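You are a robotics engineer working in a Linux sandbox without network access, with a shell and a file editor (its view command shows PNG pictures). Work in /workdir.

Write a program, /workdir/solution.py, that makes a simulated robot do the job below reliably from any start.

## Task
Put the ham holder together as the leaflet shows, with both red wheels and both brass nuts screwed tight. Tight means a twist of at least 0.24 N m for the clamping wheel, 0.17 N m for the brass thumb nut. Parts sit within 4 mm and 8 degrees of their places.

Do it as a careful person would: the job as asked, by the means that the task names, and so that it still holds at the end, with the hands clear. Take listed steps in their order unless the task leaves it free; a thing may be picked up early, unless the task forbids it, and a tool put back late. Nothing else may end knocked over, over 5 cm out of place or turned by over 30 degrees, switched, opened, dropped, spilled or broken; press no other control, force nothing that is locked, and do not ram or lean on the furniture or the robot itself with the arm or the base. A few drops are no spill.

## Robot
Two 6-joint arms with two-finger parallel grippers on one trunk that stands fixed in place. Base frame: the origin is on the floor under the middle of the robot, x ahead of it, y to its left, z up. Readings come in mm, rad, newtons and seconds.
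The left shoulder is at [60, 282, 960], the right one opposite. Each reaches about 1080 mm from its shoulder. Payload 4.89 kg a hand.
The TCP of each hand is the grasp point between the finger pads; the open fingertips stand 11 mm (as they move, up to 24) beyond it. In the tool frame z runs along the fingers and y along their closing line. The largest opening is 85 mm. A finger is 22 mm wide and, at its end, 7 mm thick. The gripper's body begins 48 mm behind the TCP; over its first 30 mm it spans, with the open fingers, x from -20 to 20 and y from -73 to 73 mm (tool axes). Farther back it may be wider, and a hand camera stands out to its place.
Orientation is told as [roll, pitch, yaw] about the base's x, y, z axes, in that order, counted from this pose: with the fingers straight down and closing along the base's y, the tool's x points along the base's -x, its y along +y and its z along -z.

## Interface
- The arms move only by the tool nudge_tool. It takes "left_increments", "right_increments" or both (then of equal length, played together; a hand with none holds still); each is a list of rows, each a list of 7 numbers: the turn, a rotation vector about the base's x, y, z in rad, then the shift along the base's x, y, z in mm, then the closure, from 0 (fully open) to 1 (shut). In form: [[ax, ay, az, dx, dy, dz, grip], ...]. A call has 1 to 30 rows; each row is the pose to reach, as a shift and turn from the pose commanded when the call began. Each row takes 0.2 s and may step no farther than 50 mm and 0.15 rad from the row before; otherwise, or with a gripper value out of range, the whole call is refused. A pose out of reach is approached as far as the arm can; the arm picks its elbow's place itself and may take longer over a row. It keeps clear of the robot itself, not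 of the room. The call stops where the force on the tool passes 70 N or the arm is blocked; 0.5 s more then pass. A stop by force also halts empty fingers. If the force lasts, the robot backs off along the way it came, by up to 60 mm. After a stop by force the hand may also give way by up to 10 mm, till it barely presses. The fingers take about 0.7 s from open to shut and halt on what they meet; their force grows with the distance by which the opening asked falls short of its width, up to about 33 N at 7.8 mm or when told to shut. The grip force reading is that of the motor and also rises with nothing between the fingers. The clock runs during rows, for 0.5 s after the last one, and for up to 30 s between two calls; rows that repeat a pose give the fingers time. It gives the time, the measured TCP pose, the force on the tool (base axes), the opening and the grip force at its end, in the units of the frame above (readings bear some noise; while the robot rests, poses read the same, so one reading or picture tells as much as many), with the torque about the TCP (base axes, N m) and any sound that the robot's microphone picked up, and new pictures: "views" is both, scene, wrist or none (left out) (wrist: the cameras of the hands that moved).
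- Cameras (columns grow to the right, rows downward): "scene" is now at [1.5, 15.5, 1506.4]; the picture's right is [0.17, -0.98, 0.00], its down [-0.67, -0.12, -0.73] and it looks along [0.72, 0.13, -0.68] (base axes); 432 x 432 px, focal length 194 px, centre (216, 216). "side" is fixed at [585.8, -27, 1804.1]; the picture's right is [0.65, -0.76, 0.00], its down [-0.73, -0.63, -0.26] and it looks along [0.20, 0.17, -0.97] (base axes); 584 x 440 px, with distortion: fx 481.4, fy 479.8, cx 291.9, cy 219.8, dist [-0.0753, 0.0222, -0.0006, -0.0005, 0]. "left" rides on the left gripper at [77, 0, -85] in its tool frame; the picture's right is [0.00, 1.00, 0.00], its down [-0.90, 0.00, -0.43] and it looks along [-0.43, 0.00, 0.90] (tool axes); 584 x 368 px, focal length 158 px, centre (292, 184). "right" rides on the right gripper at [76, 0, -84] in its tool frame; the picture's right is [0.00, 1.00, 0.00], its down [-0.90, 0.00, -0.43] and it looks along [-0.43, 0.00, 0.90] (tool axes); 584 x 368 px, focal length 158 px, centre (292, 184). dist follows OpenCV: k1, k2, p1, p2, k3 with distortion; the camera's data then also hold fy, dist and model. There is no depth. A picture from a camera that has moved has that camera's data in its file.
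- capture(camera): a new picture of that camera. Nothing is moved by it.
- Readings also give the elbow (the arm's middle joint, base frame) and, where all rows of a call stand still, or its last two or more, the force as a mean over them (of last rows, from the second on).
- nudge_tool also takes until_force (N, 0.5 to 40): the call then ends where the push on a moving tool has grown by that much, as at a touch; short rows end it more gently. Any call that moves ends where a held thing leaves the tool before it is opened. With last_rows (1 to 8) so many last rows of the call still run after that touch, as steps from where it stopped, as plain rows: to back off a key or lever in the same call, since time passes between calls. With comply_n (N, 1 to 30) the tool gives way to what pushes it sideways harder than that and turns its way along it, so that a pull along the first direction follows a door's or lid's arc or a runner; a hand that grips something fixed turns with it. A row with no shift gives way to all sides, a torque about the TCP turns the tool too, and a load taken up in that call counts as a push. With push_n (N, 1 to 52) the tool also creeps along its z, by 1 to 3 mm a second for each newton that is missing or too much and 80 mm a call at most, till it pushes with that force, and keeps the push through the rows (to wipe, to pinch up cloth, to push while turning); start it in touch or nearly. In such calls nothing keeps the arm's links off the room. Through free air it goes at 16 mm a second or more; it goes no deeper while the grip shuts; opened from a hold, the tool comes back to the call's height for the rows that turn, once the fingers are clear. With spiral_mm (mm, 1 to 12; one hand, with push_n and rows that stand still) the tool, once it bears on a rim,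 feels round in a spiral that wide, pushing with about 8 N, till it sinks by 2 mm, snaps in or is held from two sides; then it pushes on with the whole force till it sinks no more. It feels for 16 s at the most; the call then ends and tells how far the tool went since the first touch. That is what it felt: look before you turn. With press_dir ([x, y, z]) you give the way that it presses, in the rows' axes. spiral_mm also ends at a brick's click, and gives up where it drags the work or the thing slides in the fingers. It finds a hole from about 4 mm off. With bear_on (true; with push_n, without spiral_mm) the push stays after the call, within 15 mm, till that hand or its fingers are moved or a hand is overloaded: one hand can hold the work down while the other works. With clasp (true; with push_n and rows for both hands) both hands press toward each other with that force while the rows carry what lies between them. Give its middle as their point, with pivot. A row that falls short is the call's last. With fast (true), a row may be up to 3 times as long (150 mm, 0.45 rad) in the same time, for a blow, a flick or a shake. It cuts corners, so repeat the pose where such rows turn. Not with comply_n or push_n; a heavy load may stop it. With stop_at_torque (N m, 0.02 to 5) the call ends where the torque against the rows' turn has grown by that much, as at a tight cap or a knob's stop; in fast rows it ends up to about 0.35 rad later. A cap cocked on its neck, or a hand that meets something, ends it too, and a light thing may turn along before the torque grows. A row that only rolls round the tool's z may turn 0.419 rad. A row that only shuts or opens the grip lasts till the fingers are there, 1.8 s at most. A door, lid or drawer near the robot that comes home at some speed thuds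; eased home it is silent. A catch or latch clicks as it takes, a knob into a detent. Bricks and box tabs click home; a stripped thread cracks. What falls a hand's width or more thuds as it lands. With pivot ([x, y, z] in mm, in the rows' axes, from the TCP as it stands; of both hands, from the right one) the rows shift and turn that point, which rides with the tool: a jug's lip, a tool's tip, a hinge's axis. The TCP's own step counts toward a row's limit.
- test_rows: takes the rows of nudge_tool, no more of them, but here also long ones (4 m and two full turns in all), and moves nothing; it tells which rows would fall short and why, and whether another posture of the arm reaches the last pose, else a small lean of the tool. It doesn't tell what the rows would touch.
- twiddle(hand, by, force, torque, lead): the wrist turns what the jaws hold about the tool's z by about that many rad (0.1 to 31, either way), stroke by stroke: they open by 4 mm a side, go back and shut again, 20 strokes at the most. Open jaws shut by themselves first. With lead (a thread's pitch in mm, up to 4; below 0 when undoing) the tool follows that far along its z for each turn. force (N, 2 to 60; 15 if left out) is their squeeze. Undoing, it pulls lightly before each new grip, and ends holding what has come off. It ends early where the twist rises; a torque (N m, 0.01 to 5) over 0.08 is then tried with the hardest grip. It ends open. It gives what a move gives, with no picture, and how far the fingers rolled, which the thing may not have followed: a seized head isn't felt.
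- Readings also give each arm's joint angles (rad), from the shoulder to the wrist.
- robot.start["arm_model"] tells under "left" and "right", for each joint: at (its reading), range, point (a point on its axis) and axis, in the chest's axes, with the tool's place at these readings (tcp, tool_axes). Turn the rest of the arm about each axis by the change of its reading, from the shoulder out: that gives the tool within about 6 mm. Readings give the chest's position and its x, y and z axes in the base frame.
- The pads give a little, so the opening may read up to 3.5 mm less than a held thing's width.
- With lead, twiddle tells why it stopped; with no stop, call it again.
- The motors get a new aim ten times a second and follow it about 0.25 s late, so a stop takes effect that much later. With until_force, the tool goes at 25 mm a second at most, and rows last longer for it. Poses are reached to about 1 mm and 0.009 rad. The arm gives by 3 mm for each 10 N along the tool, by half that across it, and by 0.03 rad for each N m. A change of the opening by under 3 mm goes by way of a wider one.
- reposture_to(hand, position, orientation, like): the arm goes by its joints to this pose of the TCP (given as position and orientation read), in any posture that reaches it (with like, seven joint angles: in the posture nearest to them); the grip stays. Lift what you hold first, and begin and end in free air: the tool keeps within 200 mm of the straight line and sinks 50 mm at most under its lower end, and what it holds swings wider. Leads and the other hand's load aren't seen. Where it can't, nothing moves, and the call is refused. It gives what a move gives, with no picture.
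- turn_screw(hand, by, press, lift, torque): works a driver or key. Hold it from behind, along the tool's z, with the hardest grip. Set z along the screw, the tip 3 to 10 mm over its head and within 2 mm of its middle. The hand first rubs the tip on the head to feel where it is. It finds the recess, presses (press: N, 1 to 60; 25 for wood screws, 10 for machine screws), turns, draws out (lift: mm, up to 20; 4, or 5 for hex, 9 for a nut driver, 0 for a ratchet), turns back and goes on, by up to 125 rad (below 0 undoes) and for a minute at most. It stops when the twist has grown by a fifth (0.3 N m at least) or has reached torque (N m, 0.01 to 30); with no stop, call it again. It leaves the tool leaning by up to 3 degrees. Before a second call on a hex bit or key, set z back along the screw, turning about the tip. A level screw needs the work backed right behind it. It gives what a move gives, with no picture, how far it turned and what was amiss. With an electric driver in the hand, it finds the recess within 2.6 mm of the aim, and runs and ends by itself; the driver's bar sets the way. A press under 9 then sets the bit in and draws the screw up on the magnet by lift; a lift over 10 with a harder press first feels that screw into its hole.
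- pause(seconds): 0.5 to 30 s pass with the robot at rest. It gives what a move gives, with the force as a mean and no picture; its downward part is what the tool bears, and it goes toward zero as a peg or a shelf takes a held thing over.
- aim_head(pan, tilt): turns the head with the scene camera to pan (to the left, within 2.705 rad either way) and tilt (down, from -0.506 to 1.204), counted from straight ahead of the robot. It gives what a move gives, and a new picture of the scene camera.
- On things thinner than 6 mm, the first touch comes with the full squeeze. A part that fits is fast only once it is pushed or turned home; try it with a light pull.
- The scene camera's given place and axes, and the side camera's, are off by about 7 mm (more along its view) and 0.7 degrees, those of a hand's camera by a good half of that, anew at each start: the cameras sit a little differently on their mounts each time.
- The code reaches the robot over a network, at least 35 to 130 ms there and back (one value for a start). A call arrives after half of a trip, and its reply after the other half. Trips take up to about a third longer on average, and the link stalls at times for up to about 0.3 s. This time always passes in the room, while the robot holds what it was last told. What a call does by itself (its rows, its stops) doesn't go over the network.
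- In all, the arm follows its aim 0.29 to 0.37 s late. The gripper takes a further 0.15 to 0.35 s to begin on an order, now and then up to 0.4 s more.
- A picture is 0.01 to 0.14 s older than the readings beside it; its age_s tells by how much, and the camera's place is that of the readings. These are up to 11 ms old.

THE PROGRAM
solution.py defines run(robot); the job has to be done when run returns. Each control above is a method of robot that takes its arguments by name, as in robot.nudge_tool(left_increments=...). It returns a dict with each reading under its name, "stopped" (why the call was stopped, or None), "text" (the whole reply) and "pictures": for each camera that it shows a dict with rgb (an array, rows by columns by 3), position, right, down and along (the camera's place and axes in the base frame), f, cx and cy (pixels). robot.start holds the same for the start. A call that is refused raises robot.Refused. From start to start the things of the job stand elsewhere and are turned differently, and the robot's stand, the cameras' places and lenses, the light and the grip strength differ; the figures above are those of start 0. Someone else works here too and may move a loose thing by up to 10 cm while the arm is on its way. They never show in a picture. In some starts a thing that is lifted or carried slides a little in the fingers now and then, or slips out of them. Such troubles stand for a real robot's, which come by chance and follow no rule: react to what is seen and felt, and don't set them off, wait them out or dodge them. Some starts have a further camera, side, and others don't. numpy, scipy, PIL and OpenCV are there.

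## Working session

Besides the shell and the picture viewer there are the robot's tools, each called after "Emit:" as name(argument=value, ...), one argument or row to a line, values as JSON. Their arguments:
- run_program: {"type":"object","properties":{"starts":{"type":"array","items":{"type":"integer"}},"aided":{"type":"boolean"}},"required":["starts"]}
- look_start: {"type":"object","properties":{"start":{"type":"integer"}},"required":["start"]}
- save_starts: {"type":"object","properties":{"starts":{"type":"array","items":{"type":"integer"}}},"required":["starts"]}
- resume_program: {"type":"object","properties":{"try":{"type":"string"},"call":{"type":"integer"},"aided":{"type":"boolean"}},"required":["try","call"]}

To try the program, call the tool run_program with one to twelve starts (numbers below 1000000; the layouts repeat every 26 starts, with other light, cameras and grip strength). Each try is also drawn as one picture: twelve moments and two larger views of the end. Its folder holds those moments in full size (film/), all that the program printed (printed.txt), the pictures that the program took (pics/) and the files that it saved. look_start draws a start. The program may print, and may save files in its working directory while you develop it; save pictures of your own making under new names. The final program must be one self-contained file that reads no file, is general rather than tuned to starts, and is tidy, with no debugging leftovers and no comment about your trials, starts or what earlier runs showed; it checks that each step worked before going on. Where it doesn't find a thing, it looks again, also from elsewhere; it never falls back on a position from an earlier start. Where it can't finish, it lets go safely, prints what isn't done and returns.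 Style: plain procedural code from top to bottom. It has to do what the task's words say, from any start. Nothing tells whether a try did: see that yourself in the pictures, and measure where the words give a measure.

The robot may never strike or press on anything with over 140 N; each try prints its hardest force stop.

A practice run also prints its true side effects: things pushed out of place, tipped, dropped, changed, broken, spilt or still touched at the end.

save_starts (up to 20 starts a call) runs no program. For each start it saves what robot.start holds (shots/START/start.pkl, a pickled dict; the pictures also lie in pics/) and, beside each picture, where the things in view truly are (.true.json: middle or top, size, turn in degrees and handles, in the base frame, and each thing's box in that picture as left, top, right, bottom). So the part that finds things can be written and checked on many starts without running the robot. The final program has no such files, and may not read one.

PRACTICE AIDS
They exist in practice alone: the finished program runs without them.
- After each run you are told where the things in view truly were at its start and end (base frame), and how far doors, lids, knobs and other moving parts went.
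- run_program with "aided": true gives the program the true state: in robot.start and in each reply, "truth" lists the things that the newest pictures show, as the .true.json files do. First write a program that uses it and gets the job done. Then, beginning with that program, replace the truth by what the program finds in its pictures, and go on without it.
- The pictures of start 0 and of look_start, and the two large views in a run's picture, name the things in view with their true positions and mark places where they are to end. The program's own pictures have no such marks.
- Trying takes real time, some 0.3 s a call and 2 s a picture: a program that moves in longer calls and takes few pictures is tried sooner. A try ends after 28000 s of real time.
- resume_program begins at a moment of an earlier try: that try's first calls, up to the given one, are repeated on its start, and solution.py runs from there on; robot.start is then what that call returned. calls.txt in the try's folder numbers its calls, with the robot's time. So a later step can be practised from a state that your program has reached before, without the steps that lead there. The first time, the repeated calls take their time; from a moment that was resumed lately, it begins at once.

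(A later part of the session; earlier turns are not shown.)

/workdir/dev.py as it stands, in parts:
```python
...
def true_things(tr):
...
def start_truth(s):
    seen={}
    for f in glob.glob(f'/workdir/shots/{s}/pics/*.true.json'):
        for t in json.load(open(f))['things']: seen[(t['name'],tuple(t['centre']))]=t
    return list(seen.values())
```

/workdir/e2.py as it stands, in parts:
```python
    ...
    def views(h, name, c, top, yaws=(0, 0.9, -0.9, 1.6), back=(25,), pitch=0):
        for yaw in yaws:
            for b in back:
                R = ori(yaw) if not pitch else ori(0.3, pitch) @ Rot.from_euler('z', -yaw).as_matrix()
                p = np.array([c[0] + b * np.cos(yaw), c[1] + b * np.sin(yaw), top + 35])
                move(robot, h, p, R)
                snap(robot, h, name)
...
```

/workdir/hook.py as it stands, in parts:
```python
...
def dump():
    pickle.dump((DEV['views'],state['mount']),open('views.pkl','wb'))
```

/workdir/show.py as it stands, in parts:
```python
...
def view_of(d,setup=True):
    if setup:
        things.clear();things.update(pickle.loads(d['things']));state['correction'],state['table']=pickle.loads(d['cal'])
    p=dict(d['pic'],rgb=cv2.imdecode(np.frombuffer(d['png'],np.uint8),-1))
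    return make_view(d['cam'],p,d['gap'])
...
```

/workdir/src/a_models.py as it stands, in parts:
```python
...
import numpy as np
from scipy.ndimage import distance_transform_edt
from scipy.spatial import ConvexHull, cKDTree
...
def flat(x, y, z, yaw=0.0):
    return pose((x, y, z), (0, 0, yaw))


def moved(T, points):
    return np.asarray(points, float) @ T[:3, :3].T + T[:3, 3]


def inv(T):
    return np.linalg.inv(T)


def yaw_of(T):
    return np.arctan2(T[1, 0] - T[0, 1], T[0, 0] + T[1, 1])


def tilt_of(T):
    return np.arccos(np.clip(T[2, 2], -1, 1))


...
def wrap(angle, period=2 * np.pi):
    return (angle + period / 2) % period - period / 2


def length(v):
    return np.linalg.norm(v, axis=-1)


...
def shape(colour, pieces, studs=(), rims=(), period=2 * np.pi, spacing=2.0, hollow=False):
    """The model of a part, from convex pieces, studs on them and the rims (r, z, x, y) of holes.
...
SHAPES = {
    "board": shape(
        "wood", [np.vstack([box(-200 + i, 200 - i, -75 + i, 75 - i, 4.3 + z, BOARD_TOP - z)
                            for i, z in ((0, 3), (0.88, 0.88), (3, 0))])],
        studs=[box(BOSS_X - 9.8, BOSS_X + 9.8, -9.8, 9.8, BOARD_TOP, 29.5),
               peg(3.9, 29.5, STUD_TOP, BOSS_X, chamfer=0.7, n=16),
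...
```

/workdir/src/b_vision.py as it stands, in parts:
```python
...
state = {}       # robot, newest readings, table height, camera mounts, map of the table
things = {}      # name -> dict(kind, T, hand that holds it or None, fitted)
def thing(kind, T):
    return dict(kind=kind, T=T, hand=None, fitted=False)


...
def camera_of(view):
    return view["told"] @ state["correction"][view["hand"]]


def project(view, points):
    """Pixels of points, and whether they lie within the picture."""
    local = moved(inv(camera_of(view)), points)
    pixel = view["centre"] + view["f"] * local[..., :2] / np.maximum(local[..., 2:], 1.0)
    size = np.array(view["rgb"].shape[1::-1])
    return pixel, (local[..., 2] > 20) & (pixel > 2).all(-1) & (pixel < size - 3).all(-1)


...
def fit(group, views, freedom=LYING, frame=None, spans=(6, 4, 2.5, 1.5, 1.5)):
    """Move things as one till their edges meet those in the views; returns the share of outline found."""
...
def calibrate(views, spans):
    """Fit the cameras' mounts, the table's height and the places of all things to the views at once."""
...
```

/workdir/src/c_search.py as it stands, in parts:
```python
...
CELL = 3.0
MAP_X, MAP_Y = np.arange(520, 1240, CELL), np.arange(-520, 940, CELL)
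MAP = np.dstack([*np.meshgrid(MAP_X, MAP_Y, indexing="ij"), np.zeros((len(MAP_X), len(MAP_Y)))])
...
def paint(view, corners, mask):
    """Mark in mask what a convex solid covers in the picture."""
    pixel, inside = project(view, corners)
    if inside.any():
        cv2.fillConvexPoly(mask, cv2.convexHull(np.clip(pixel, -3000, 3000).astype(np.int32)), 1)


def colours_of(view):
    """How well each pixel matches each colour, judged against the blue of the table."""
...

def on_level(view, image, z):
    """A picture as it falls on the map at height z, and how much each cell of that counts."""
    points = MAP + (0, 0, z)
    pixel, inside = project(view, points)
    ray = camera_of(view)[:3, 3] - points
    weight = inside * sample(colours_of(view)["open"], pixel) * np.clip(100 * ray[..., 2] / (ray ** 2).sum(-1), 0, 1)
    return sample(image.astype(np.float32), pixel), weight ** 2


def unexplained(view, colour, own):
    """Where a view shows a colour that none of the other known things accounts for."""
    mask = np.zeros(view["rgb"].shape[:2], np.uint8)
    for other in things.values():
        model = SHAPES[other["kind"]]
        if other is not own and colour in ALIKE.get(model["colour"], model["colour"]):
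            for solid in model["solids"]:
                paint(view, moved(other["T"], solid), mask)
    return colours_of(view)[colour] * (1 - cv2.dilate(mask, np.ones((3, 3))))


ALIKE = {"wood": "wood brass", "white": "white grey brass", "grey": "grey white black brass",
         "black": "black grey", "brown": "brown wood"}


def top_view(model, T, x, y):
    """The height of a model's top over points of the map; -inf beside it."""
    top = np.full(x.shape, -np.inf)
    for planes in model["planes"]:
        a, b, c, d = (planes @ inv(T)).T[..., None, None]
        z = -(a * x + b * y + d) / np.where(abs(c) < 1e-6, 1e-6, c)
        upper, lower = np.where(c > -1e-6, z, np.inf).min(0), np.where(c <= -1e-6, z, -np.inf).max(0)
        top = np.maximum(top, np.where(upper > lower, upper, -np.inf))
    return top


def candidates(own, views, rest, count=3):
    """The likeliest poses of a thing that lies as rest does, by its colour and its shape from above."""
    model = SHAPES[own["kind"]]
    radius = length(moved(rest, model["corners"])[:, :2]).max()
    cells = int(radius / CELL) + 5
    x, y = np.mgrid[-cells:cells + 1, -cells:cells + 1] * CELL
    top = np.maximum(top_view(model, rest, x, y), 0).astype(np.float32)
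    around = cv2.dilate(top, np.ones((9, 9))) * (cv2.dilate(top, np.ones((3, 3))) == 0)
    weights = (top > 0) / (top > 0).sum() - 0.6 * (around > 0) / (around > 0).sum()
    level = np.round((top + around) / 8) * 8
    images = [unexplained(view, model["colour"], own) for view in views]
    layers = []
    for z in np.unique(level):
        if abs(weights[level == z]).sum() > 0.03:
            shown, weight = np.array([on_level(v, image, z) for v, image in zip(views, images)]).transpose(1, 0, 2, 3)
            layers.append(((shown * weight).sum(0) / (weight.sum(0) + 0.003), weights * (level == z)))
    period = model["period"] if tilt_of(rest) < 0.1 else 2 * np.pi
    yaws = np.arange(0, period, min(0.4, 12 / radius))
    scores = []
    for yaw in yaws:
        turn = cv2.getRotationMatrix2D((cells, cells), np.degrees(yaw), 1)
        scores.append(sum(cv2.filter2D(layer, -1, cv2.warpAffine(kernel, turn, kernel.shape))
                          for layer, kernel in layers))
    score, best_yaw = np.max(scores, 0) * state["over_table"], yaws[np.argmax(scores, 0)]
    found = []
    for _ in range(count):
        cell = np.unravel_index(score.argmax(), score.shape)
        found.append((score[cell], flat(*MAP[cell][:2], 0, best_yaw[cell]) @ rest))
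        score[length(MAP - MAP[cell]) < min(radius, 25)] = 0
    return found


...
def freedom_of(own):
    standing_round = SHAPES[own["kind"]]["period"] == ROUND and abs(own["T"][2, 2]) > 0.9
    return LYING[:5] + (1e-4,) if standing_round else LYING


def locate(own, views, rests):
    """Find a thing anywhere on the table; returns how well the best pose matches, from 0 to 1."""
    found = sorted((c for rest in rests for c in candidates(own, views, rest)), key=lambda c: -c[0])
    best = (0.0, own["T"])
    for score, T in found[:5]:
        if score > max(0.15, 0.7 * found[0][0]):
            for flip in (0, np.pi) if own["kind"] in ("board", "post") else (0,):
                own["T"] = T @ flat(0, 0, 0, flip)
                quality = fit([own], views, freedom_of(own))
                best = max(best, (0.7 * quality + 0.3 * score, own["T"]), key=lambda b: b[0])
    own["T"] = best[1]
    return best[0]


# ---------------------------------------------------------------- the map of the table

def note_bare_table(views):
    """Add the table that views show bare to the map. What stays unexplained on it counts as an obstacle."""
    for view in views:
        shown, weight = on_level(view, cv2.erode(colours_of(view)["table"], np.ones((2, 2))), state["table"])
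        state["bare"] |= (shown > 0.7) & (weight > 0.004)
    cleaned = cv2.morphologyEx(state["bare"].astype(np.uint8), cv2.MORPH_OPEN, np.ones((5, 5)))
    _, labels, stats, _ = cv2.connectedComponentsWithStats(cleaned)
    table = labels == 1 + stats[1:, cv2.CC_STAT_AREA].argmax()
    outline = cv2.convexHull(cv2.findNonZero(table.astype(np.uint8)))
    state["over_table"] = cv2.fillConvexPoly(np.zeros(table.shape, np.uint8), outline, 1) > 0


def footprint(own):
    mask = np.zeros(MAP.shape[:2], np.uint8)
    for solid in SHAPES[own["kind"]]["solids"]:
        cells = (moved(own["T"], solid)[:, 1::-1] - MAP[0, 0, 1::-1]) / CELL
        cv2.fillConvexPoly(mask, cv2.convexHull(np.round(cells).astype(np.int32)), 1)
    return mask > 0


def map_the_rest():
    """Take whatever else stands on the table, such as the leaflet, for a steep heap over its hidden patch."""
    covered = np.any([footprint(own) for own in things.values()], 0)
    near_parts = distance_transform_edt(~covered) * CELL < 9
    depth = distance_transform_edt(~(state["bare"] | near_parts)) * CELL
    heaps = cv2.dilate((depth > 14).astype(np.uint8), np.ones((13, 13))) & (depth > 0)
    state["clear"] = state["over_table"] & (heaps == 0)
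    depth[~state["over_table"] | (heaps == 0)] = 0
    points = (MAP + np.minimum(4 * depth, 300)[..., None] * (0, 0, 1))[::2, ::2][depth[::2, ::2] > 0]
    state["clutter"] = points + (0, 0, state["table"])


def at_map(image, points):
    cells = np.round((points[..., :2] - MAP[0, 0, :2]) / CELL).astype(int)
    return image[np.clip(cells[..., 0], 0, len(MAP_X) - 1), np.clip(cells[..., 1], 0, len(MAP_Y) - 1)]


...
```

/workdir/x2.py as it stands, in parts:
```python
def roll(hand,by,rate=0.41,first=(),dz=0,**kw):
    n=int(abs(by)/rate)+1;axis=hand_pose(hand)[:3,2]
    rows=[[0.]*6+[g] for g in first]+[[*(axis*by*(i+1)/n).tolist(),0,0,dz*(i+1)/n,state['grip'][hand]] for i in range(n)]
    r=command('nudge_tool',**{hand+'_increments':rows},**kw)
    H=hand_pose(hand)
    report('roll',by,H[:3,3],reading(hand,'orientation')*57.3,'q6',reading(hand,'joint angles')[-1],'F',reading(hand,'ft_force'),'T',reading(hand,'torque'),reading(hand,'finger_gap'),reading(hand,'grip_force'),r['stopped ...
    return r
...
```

View /workdir/v/a.png

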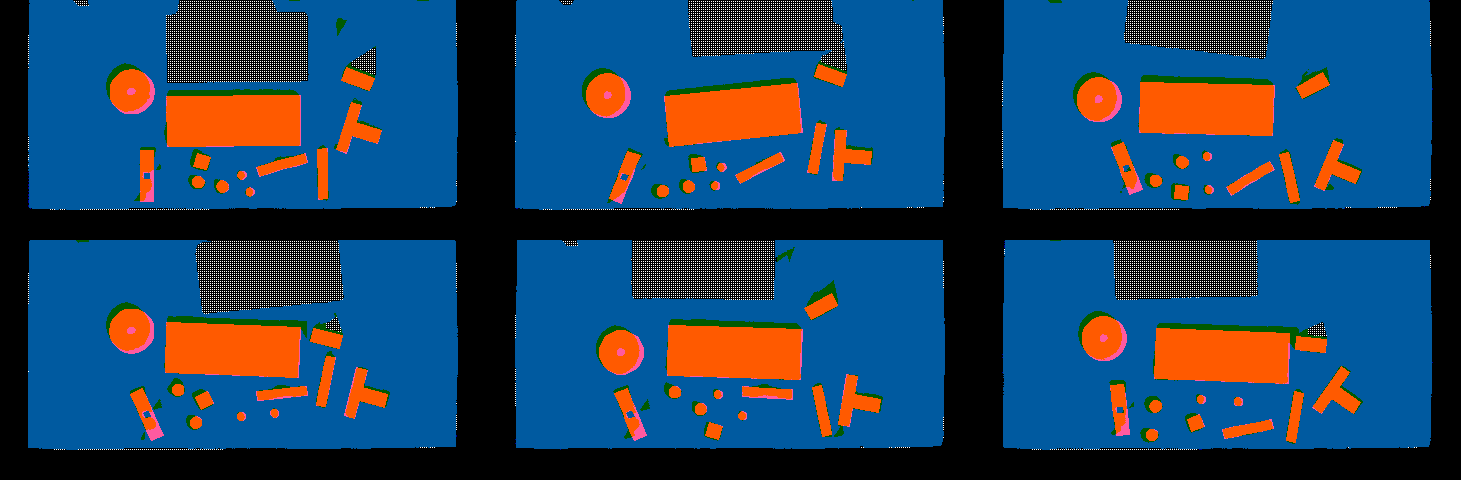

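```bash
cd /workdir && python3 - <<'EOF'
import re
s=open('src/c_search.py').read()
old=s[s.index('def on_level'):s.index('def unexplained')]
new='''def on_level(view, image, z):
    """A picture as it falls on the map at height z, and how much each cell of that counts."""
    camera = camera_of(view)
    if "weight" not in view:
        ray = MAP + (0, 0, state["table"]) - camera[:3, 3]
        steep = np.clip(-100 * ray[..., 2] / (ray ** 2).sum(-1), 0, 1)
        view["weight"] = (steep ** 2 * (ray @ camera[:3, 2] > 20)).astype(np.float32)
    lens = np.c_[np.eye(3)[:, :2] * view["f"], [*view["centre"], 1]]
    cells = np.array([[0, CELL, MAP_X[0]], [CELL, 0, MAP_Y[0]], [0, 0, z], [0, 0, 1]])
    shown, seen = (cv2.warpPerspective(np.float32(layer), lens @ inv(camera)[:3] @ cells, MAP.shape[1::-1],
                                       flags=cv2.INTER_LINEAR | cv2.WARP_INVERSE_MAP)
                   for layer in (image, colours_of(view)["open"]))
    return shown, seen * view["weight"]


def covered_by(view, known):
    """The pixels of a view that these things cover."""
    mask = np.zeros(view["rgb"].shape[:2], np.uint8)
    for own in known:
        for solid in SHAPES[own["kind"]]["solids"]:
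            paint(view, moved(own["T"], solid), mask)
    return cv2.dilate(mask, np.ones((3, 3)))


'''
s=s.replace(old,new)
old=s[s.index('def unexplained'):s.index('def top_view')]
new='''ALIKE = {"wood": "wood brass", "white": "white grey brass", "grey": "grey white black brass",
         "black": "black grey", "brown": "brown wood", "red": "red", "brass": "brass"}


def unexplained(view, colour, own):
    """Where a view shows a colour that none of the other known things accounts for."""
    alike = [o for o in things.values() if o is not own and colour in ALIKE[SHAPES[o["kind"]]["colour"]]]
    return colours_of(view)[colour] * (1 - covered_by(view, alike))


'''
s=s.replace(old,new)
old=s[s.index('def locate'):s.index('# ---------------------------------------------------------------- the map of the table')]
new='''def best_views(own, views, count=3):
    """The views that show most of a thing."""
    corners = moved(own["T"], SHAPES[own["kind"]]["corners"])

    def worth(view):
        return project(view, corners)[1].mean() / length(camera_of(view)[:3, 3] - own["T"][:3, 3])

    return sorted(views, key=worth)[-count:]


def locate(own, views, rests):
    """Find a thing anywhere on the table; returns how well the best pose matches, from 0 to 1."""
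    found = sorted((c for rest in rests for c in candidates(own, views, rest)), key=lambda c: -c[0])
    best = (0.0, own["T"])
    for score, T in found[:5]:
        if score > max(0.15, 0.7 * found[0][0]):
            for flip in (0, np.pi) if own["kind"] in ("board", "post") else (0,):
                own["T"] = T @ flat(0, 0, 0, flip)
                quality = fit([own], best_views(own, views), freedom_of(own))
                best = max(best, (0.7 * quality + 0.3 * score, own["T"]), key=lambda b: b[0])
    own["T"] = best[1]
    return best[0]


'''
s=s.replace(old,new)
old=s[s.index('def note_bare_table'):s.index('def footprint')]
new='''def bare_table(views):
    """The cells of the map where any of the views shows the table itself."""
    bare = np.zeros(MAP.shape[:2], bool)
    for view in views:
        shown, weight = on_level(view, cv2.erode(colours_of(view)["table"], np.ones((2, 2))), state["table"])
        bare |= (shown > 0.7) & (weight > 0.004)
    return bare


def largest_patch(mask):
    """The convex hull of the largest connected patch of a mask."""
    count, labels, stats, _ = cv2.connectedComponentsWithStats(np.uint8(mask))
    patch = np.zeros(mask.shape, np.uint8)
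    if count > 1:
        cells = cv2.findNonZero(np.uint8(labels == 1 + stats[1:, cv2.CC_STAT_AREA].argmax()))
        cv2.fillConvexPoly(patch, cv2.convexHull(cells), 1)
    return patch > 0


def map_the_table(views):
    solid = cv2.morphologyEx(np.uint8(bare_table(views)), cv2.MORPH_OPEN, np.ones((5, 5)))
    state["over_table"] = largest_patch(solid)


def map_the_leaflet(views):
    """Take the large patch of the table that something other than a part hides for a steep heap."""
    hidden, weight = np.array([on_level(view, cv2.dilate(covered_by(view, things.values()), np.ones((5, 5))),
                                        state["table"]) for view in views]).transpose(1, 0, 2, 3)
    behind_part = np.take_along_axis(hidden, weight.argmax(0)[None], 0)[0] > 0.5
    unknown = state["over_table"] & ~bare_table(views) & ~behind_part
    heap = largest_patch(cv2.morphologyEx(np.uint8(unknown), cv2.MORPH_OPEN, np.ones((9, 9))))
    height = np.minimum(4 * distance_transform_edt(heap) * CELL, 300)
    state["clear"] = state["over_table"] & ~heap
    state["leaflet"] = (MAP + (state["table"] + height)[..., None] * (0, 0, 1))[::3, ::3][heap[::3, ::3]]


'''
s=s.replace(old,new)
old=s[s.index('def map_the_rest'):s.index('def at_map')]
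s=s.replace(old,'')
open('src/c_search.py','w').write(s)
EOF
cat > t8.py <<'EOF'
import os
os.environ['OMP_NUM_THREADS']='1';os.environ['OPENBLAS_NUM_THREADS']='1'
exec(open('show.py').read().split("if __name__")[0])
cv2.setNumThreads(1)
ORDER=['board','dish','holder','arm','post','saddle','cradle','bar','wheel1','wheel2','nut1','nut2']
def errs(TT):
    r=[]
    for n,t in things.items():
        u=min((u for u in TT.values() if u['kind']==t['kind']),key=lambda u:length((u['T']-t['T'])[:2,3]))
        e=length((u['T']-t['T'])[:2,3]);a=np.degrees(wrap(yaw_of(u['T'])-yaw_of(t['T']),SHAPES[t['kind']]['period']))
        r.append(f"{n}:{e:.0f}/{a:.0f}({Q.get(n,0):.2f})")
    return ' '.join(r)
for s in [int(a) for a in sys.argv[1:]]:
    D,m=pickle.load(open(f'runs/011_start{s}/views.pkl','rb'));state['mount']=m
    V=[view_of(d) for d in D[:8]];things.clear();TT=true_things(start_truth(s))
    state['blue']={};Q={}
    t0=time.time();map_the_table(V)
    for n in ORDER:
        own=thing(n.rstrip('12'),np.eye(4));Q[n],own['T']=candidates(own,V,flat(0,0,state['table']),1)[0];things[n]=own
    t1=time.time()
    calibrate(V,(8,6,4,2.5,1.5));t2=time.time()
    for n in ORDER: Q[n]=locate(things[n],V,[flat(0,0,state['table'])])
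    print(s,'fine  ',round(t1-t0,1),round(t2-t1,1),round(time.time()-t2,1),errs(TT),round(state['table'],1))
    map_the_table(V);map_the_leaflet(V)
    im=np.dstack([state['over_table']*160,state['clear']*90,np.any([footprint(t) for t in things.values()],0)*255]).astype(np.uint8)
    for p in state['leaflet']: im[int((p[0]-520)/3),int((p[1]+520)/3)]=255
    cv2.imwrite(f'v/map{s}.png',im[::-1,::-1])
    pickle.dump((state,things),open(f'v/st{s}.pkl','wb'))
EOF
(python3 t8.py 1 2 4 7 8 9 > v/o1.txt &  python3 t8.py 11 12 15 20 21 23 > v/o2.txt; wait); cat v/o1.txt v/o2.txt
python3 -c "
import cv2,numpy as np
ims=[cv2.imread(f'v/map{s}.png') for s in (1,2,4,7,8,9,11,12,15,20,21,23)]
im=np.vstack([np.hstack(ims[i:i+3]) for i in (0,3,6,9)]);cv2.imwrite('v/a.png',im);print(im.shape)"
```

```text
1 fine   23.2 2.2 19.0 board:1/-0(0.91) dish:1/-0(0.86) holder:1/0(0.91) arm:1/0(0.93) post:0/0(0.93) saddle:1/0(0.91) cradle:1/-1(0.77) bar:1/0(0.88) wheel1:1/0(0.93) wheel2:1/0(0.91) nut1:1/-0(0.83) nut2:1/-0(0.86) 740.0
2 fine   22.1 3.6 25.0 board:1/0(0.90) dish:2/-0(0.85) holder:1/-0(0.85) arm:1/0(0.88) post:1/-0(0.88) saddle:0/0(0.89) cradle:1/0(0.85) bar:1/0(0.85) wheel1:1/-0(0.89) wheel2:2/-0(0.89) nut1:1/0(0.88) nut2:1/0(0.86) 739.4
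4 fine   27.2 3.1 31.2 board:1/0(0.90) dish:1/0(0.85) holder:1/-0(0.89) arm:0/-0(0.93) post:1/0(0.92) saddle:0/-0(0.88) cradle:1/-1(0.68) bar:0/-0(0.80) wheel1:1/-0(0.88) wheel2:1/0(0.86) nut1:1/-0(0.84) nut2:1/-0(0.80) 739.8
7 fine   30.3 3.9 33.5 board:0/-0(0.93) dish:1/-0(0.92) holder:0/0(0.87) arm:0/0(0.92) post:1/-0(0.92) saddle:0/-0(0.88) cradle:1/-1(0.87) bar:0/0(0.89) wheel1:1/0(0.90) wheel2:1/0(0.91) nut1:0/-0(0.88) nut2:0/-0(0.85) 739.3
8 fine   30.9 4.5 30.3 board:1/-0(0.92) dish:1/-0(0.87) holder:0/0(0.88) arm:1/-0(0.91) post:1/0(0.90) saddle:1/0(0.90) cradle:1/-0(0.85) bar:0/-0(0.84) wheel1:1/-0(0.89) wheel2:1/0(0.89) nut1:0/-0(0.84) nut2:0/-0(0.71) 739.5
9 fine   31.9 3.4 30.0 board:1/-1(0.92) dish:1/-0(0.83) holder:1/1(0.90) arm:1/0(0.92) post:0/0(0.91) saddle:1/-0(0.87) cradle:1/-1(0.85) bar:1/-0(0.87) wheel1:1/0(0.87) wheel2:1/-0(0.88) nut1:0/0(0.85) nut2:1/-0(0.85) 739.7
11 fine   23.4 2.7 23.3 board:1/0(0.91) dish:2/-0(0.84) holder:2/-0(0.87) arm:1/-0(0.90) post:1/0(0.87) saddle:1/0(0.89) cradle:2/-0(0.79) bar:2/-0(0.84) wheel1:2/-0(0.89) wheel2:2/0(0.87) nut1:2/0(0.82) nut2:1/-0(0.83) 740.0
12 fine   24.5 3.6 27.1 board:0/-0(0.91) dish:1/-0(0.89) holder:1/-0(0.89) arm:1/-0(0.85) post:0/0(0.92) saddle:1/-0(0.88) cradle:1/-0(0.79) bar:1/0(0.84) wheel1:1/-0(0.90) wheel2:1/0(0.89) nut1:1/0(0.85) nut2:1/-0(0.89) 739.3
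15 fine   31.2 3.9 35.9 board:1/-0(0.87) dish:1/-0(0.86) holder:1/-1(0.87) arm:1/0(0.94) post:0/-0(0.90) saddle:1/-0(0.90) cradle:1/-1(0.75) bar:0/-0(0.81) wheel1:1/-0(0.84) wheel2:1/0(0.88) nut1:0/0(0.80) nut2:0/-0(0.85) 740.3
20 fine   32.5 3.9 33.7 board:1/-0(0.92) dish:0/-0(0.86) holder:0/0(0.92) arm:1/-0(0.85) post:0/-0(0.93) saddle:1/-0(0.91) cradle:1/-1(0.75) bar:0/-0(0.86) wheel1:0/0(0.82) wheel2:1/0(0.87) nut1:0/0(0.80) nut2:0/0(0.81) 741.1
21 fine   33.2 5.2 32.8 board:0/-0(0.94) dish:1/-0(0.87) holder:0/0(0.89) arm:0/-0(0.91) post:1/0(0.78) saddle:0/0(0.91) cradle:0/0(0.85) bar:1/-0(0.93) wheel1:1/-0(0.88) wheel2:1/-0(0.91) nut1:0/-0(0.83) nut2:1/0(0.79) 738.5
23 fine   29.8 3.8 30.3 board:1/0(0.93) dish:0/0(0.91) holder:0/0(0.91) arm:1/0(0.88) post:0/-0(0.91) saddle:1/0(0.91) cradle:1/-0(0.80) bar:0/0(0.89) wheel1:1/-0(0.92) wheel2:0/0(0.88) nut1:1/0(0.87) nut2:1/-0(0.90) 739.5
(960, 1461, 3)
```

View /workdir/v/a.png

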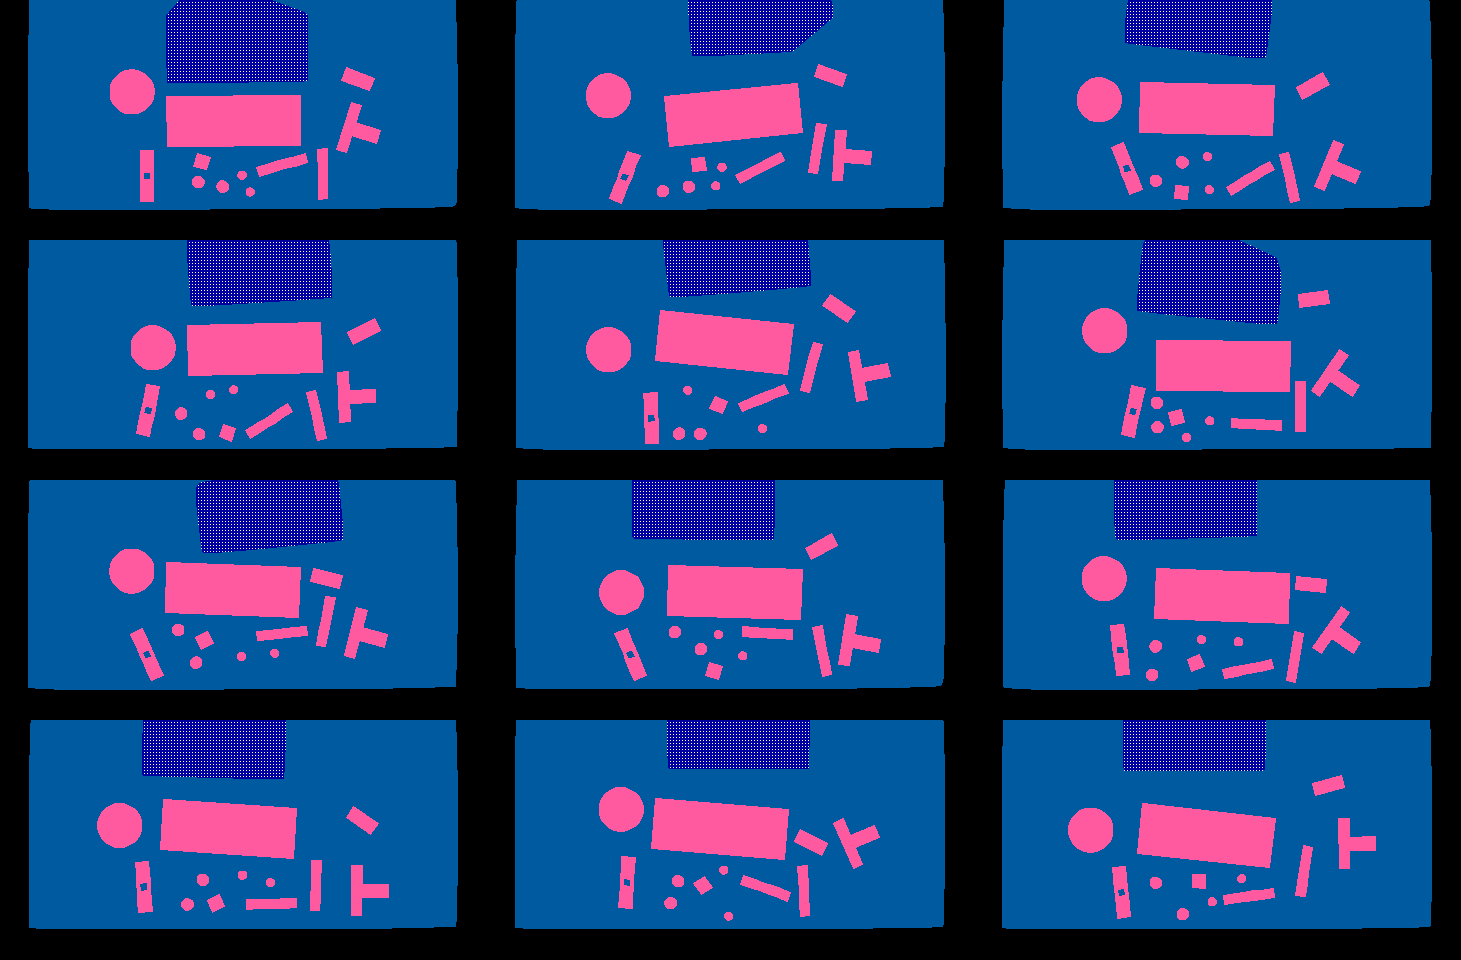

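```bash
cd /workdir && python3 -m cProfile -s tottime t8.py 1 | head -24
```

```text
1 fine   30.1 4.3 32.6 board:1/-0(0.91) dish:1/-0(0.86) holder:1/0(0.91) arm:1/0(0.93) post:0/0(0.93) saddle:1/0(0.91) cradle:1/-1(0.77) bar:1/0(0.88) wheel1:1/0(0.93) wheel2:1/0(0.91) nut1:1/-0(0.83) nut2:1/-0(0.86) 740.0
         2380237 function calls (2365077 primitive calls) in 70.134 seconds

   Ordered by: internal time

   ncalls  tottime  percall  cumtime  percall filename:lineno(function)
     1004   45.736    0.046   45.736    0.046 {filter2D}
    94880    4.330    0.000    4.330    0.000 {method 'reduce' of 'numpy.ufunc' objects}
     2123    2.232    0.001    3.430    0.002 <string>:265(behind)
      752    2.193    0.003    2.193    0.003 {warpPerspective}
      744    1.968    0.003    1.968    0.003 {method 'argmax' of 'numpy.ndarray' objects}
      668    0.822    0.001    3.082    0.005 <string>:318(match_edges)
      930    0.686    0.001    7.645    0.008 <string>:300(visible_edges)
     2004    0.642    0.000    0.642    0.000 {remap}
    30817    0.598    0.000    1.482    0.000 _linalg.py:2623(norm)
    23301    0.495    0.000    0.532    0.000 <string>:33(moved)
    12506    0.478    0.000    0.908    0.000 _linalg.py:557(inv)
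     8983    0.461    0.000    1.401    0.000 numeric.py:1556(cross)
      155    0.452    0.003    0.547    0.004 <string>:350(robust_step)
     2672    0.426    0.000    1.159    0.000 <string>:327(<genexpr>)
     4552    0.347    0.000    0.951    0.000 <string>:250(project)
    54066    0.335    0.000    0.500    0.000 numeric.py:1420(normalize_axis_tuple)
       30    0.330    0.011    0.807    0.027 <string>:96(hull_edges)
      930    0.322    0.000    6.270    0.007 <string>:278(in_sight)
```

```bash
cd /workdir && python3 - <<'EOF'
s=open('src/c_search.py').read()
old=s[s.index('    images = [unexplained('):s.index('    found = []\n    for _ in range(count)')]
new='''    images = [unexplained(view, model["colour"], own) for view in views]
    layers = []
    for z in np.unique(level):
        if abs(weights[level == z]).sum() > 0.03:
            shown, weight = np.stack([on_level(v, image, z) for v, image in zip(views, images)], 1)
            layer = (shown * weight).sum(0) / (weight.sum(0) + 0.003)
            layers.append((rfft2(layer), np.float32(weights * (level == z))))
    period = model["period"] if tilt_of(rest) < 0.1 else 2 * np.pi
    yaws = np.arange(0, period, min(0.4, 12 / radius))
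    scores = []
    for yaw in yaws:
        turn = cv2.getRotationMatrix2D((cells, cells), np.degrees(yaw), 1)
        spectrum = sum(layer * rfft2(cv2.warpAffine(kernel, turn, kernel.shape), MAP.shape[:2]).conj()
                       for layer, kernel in layers)
        scores.append(np.roll(irfft2(spectrum), (cells, cells), (0, 1)))
    score, best_yaw = np.max(scores, 0) * state["over_table"], yaws[np.argmax(scores, 0)]
'''
s=s.replace(old,new)
s=s.replace('MAP_X, MAP_Y = np.arange(520, 1240, CELL), np.arange(-520, 940, CELL)','MAP_X, MAP_Y = 520 + CELL * np.arange(240), -510 + CELL * np.arange(480)')
s=s.replace('''    """The convex hull of the largest connected patch of a mask."""''','''    """The rectangle round the largest connected patch of a mask."""''')
s=s.replace("cv2.fillConvexPoly(patch, cv2.convexHull(cells), 1)","cv2.fillConvexPoly(patch, np.int32(cv2.boxPoints(cv2.minAreaRect(cells)).round()), 1)")
s=s.replace('''    hidden, weight = np.array([on_level(view, cv2.dilate(covered_by(view, things.values()), np.ones((5, 5))),
                                        state["table"]) for view in views]).transpose(1, 0, 2, 3)
''','''    masks = [cv2.dilate(covered_by(view, things.values()), np.ones((5, 5))) for view in views]
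    hidden, weight = np.stack([on_level(view, mask, state["table"]) for view, mask in zip(views, masks)], 1)
''')
open('src/c_search.py','w').write(s)
s=open('src/a_models.py').read()
s=s.replace("from scipy.ndimage","from scipy.fft import irfft2, rfft2\nfrom scipy.ndimage")
open('src/a_models.py','w').write(s)
s=open('t8.py').read().replace('(p[1]+520)','(p[1]+510)');open('t8.py','w').write(s)
EOF
(python3 t8.py 1 2 4 7 8 9 > v/o1.txt &  python3 t8.py 11 12 15 20 21 23 > v/o2.txt; wait); cut -c1-130 v/o1.txt v/o2.txt
python3 -c "
import cv2,numpy as np
ims=[cv2.imread(f'v/map{s}.png') for s in (1,2,4,7,8,9)]
im=np.vstack([np.hstack(ims[i:i+3]) for i in (0,3)]);cv2.imwrite('v/a.png',im);print(im.shape)"
```

```text
1 fine   9.5 4.8 11.9 board:1/-0(0.91) dish:1/-0(0.86) holder:1/0(0.90) arm:1/0(0.93) post:0/0(0.93) saddle:1/0(0.92) cradle:1/-1(
2 fine   5.5 4.2 11.5 board:1/0(0.90) dish:2/-0(0.85) holder:1/-0(0.86) arm:1/0(0.88) post:1/-0(0.88) saddle:0/0(0.89) cradle:1/0(
4 fine   5.8 3.5 12.3 board:1/0(0.90) dish:1/0(0.85) holder:1/-0(0.89) arm:0/-0(0.93) post:1/0(0.92) saddle:0/-0(0.89) cradle:1/-1
7 fine   5.3 3.7 11.9 board:0/-0(0.93) dish:1/-0(0.92) holder:0/0(0.86) arm:0/0(0.92) post:1/-0(0.92) saddle:0/-0(0.88) cradle:1/-
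8 fine   4.3 2.3 8.7 board:1/-0(0.92) dish:1/-0(0.87) holder:0/0(0.89) arm:1/-0(0.90) post:1/0(0.90) saddle:1/0(0.90) cradle:1/-0(
9 fine   5.3 3.8 12.4 board:1/-1(0.93) dish:1/-0(0.83) holder:1/1(0.90) arm:1/0(0.92) post:0/0(0.91) saddle:1/-0(0.86) cradle:1/-1
11 fine   9.3 4.9 12.1 board:1/0(0.91) dish:2/-0(0.84) holder:2/-0(0.88) arm:1/-0(0.89) post:1/0(0.87) saddle:1/0(0.90) cradle:2/-
12 fine   5.4 4.1 11.9 board:0/-0(0.91) dish:1/-0(0.88) holder:1/-0(0.89) arm:1/-0(0.85) post:0/0(0.92) saddle:1/-0(0.88) cradle:1
15 fine   5.6 3.8 10.5 board:1/-0(0.87) dish:1/-0(0.86) holder:1/-1(0.87) arm:1/0(0.94) post:0/-0(0.90) saddle:1/-0(0.90) cradle:1
20 fine   5.9 3.4 11.0 board:1/-0(0.92) dish:0/-0(0.86) holder:0/0(0.92) arm:1/-0(0.85) post:0/-0(0.93) saddle:0/-0(0.92) cradle:1
21 fine   5.7 3.4 9.7 board:0/-0(0.93) dish:1/-0(0.87) holder:0/0(0.89) arm:0/-0(0.91) post:0/0(0.78) saddle:0/0(0.91) cradle:0/0(
23 fine   4.9 3.8 12.2 board:1/0(0.93) dish:0/0(0.91) holder:0/0(0.91) arm:1/0(0.88) post:0/-0(0.91) saddle:1/0(0.90) cradle:1/-0(
(480, 1440, 3)
```

View /workdir/v/a.png

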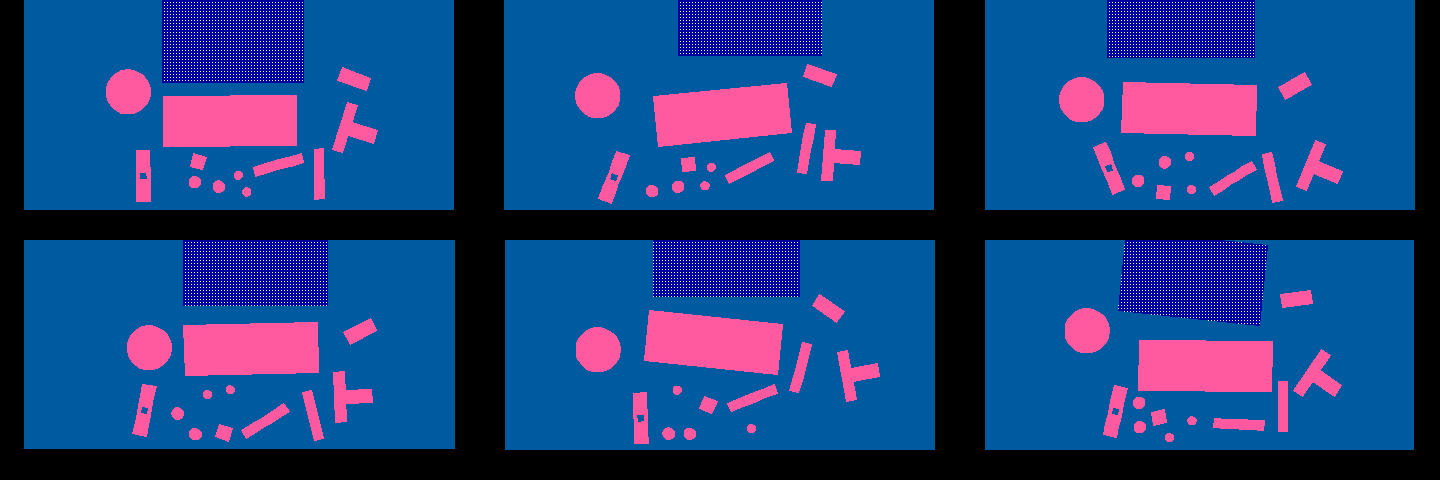

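```bash
cd /workdir && cat tabmap.py | head -30; python3 -c "
exec(open('dev.py').read())
print([t['name'] for t in start_truth(3)])
F=pickle.load(open('free.pkl','rb'));print(type(F),len(F))
"; cat t3.py
```

```text
import pickle,numpy as np,cv2,json,glob
xs=np.arange(520,1400,4.);ys=np.arange(950,-600,-4.)
X,Y=np.meshgrid(xs[::-1],ys,indexing='ij');G=np.stack([X,Y,740+0*X],-1)
def proj(p,P):
    d=P-p['position'];z=d@p['along'];x=d@p['right']/z;y=d@p['down']/z
    if 'dist' in p:
        r=x*x+y*y;k=1+p['dist'][0]*r+p['dist'][1]*r*r;x,y=x*k,y*k
    return (p['cx']-.5+p['f']*x).astype(np.float32),(p['cy']-.5+p.get('fy',p['f'])*y).astype(np.float32)
def things(s):
    th={}
    for f in glob.glob(f'shots/{s}/pics/*.true.json'):
        for t in json.load(open(f))['things']: th[(t['name'],tuple(t['centre']))]=t
    return list(th.values())
if __name__=='__main__':
    tiles=[];F={}
    for s in range(26):
        d=pickle.load(open(f'shots/{s}/start.pkl','rb'))['pictures'];free=np.zeros(X.shape,bool)
        for k,p in d.items():
            w=cv2.remap(p['rgb'],*proj(p,G),cv2.INTER_LINEAR).astype(float)
            if k!='scene':free|=(w[...,2]>1.18*w[...,0]+4)&(w[...,1]<150)
        F[s]=free
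        im=np.dstack([free*120+30,free*60+30,free*0+30]).astype(np.uint8)
        px=lambda x,y:(int((950-y)/4),int((xs[-1]-x)/4))
        for t in things(s):
            b=cv2.boxPoints(((t['centre'][0],t['centre'][1]),tuple(t['size'][:2]),t['yaw']))
            cv2.polylines(im,[np.array([px(*q) for q in b])],True,(0,255,255))
        for y in(420,-420):cv2.circle(im,px(60,y),872//4,(0,255,0))
        cv2.putText(im,str(s),(5,20),0,.6,(255,255,255));tiles.append(im)
    tiles+=[0*im]*4
    cv2.imwrite('v/a.png',np.vstack([np.hstack(tiles[i*5:i*5+5]) for i in range(6)]))
['ham holder board', 'fat dish', 'ham cradle', 'wooden post', 'dowel', 'cross arm', 'hoof saddle', 'clamp bar', 'clamping wheel', 'brass thumb nut', 'clamping wheel', 'brass thumb nut', 'dowel holder']
<class 'dict'> 26
exec(open('dev.py').read())
L=pickle.load(open('runs/005_start0/log.pkl','rb'))
s,t=pickle.load(open('cal0.pkl','rb'));state.update(s);things.update(t)
V=[make_view(l['cam'],l['pic'],l['S'][l['cam']+'_finger_gap']) for l in L]
def score(names,vs):
    tot=[]
    for n in names:
        t=things[n];T0=t['T'].copy()
        vv=[V[i] for i in vs if length(camera_of(V[i])[:3,3]-T0[:3,3])<(260 if n!='board' else 330)]
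        q=fit(t,vv,spans=(2.5,1.5,1.5))
        r=[]
        for v in vv:
            e,o=visible_edges(v,t,list(things.values()))
            if o.sum()>3:
                m=match_edges(v,t,e[o],2.0);r.append(np.c_[m['offset'],m['sure']*m['extent']])
        r=np.vstack(r);tot.append([q,(np.minimum(r[:,0]**2,1)*r[:,1]).sum()/r[:,1].sum(),*(t['T'][:2,3])]);t['T']=T0
    return np.round(np.array(tot).ravel(),3)

for z0,rr in((4,2.5),(4,3),(4,3.5),(4.5,3),(4,4)):
    SHAPES['board']=shape("wood", [np.vstack([box(-200 + i, 200 - i, -75 + i, 75 - i, z0+z, BOARD_TOP - z) for i, z in ((0, rr), (0.29*rr, 0.29*rr), (rr, 0))])],spacing=4)
    print('board',z0,rr,score(['board'],[2,5,6,7,8,10,11,12,15,25,26,27,29,30,33,34]))
for R,r,h,c in((17.03,13.6,6,0),(17.03,13.6,7,0),(17.03,13.6,8,0),(17.03,13.6,7,.5),(17.2,13.6,7,.5),(17.2,13.6,7,1),(16.85,13.6,7,0),(16.85,13.6,6,0),(17,13.6,6.5,0)):
    SHAPES['wheel']=shape('red',[peg(R,h,20,n=48,chamfer=c),peg(r,0,h,n=36)],rims=[(4.45,20,0,0)])
    print('wheel',R,r,h,c,score(['wheel1','wheel2'],[1,2,3,4,5,6,7,8,9,25,26,27,28,48]))
for R,r,h,c in((12.15,6,6,.4),(12.15,7,6,.4),(12.15,8,5.5,.4),(12.15,8,6.5,.4),(12.3,8,6,.4),(12.0,8,6,.4),(12.0,8,6,0),(12.0,8,5,0),(12.15,8,6,0),(12.15,8,6,.8),(12.3,8,6,.8)):
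    SHAPES['nut']=shape('brass',[peg(R,h,16,n=36,chamfer=c),peg(r,0,h,n=36)],rims=[(3.4,16,0,0)])
    print('nut',R,r,h,c,score(['nut1','nut2'],[1,2,3,4,5,6,7,8,9,10,11,12,13,14,15,16]))
def crop(i,P,r=30,k=8,gamma=.5,marks=None):
    v=V[i];p=project(v,np.array(P,float))[0];x,y=np.round(p).astype(int)
    im=cv2.copyMakeBorder(L[i]['pic']['rgb'],r,r,r,r,0)[y:y+2*r,x:x+2*r]
    im=(255*(im/255.)**gamma).astype(np.uint8)
    im=cv2.resize(im,None,fx=k,fy=k,interpolation=cv2.INTER_CUBIC)
    cv2.putText(im,str(i),(5,20),0,.7,(255,255,0),2)
    return im[...,::-1]
c=[]
for n in('nut1','nut2'):
  P=moved(things[n]['T'],[0,0,8]);r=[]
  for i,v in enumerate(V):
    if in_sight(v,P[None]+[[0,0,9]],things[n],[])[0]:
      d=camera_of(v)[:3,3]-P;r.append((d[2]/length(d)+length(d)/700,i))
  c.append(np.hstack([crop(i,P) for _,i in sorted(r)[:3]]))
cv2.imwrite('v/a.png',np.vstack(c))
```

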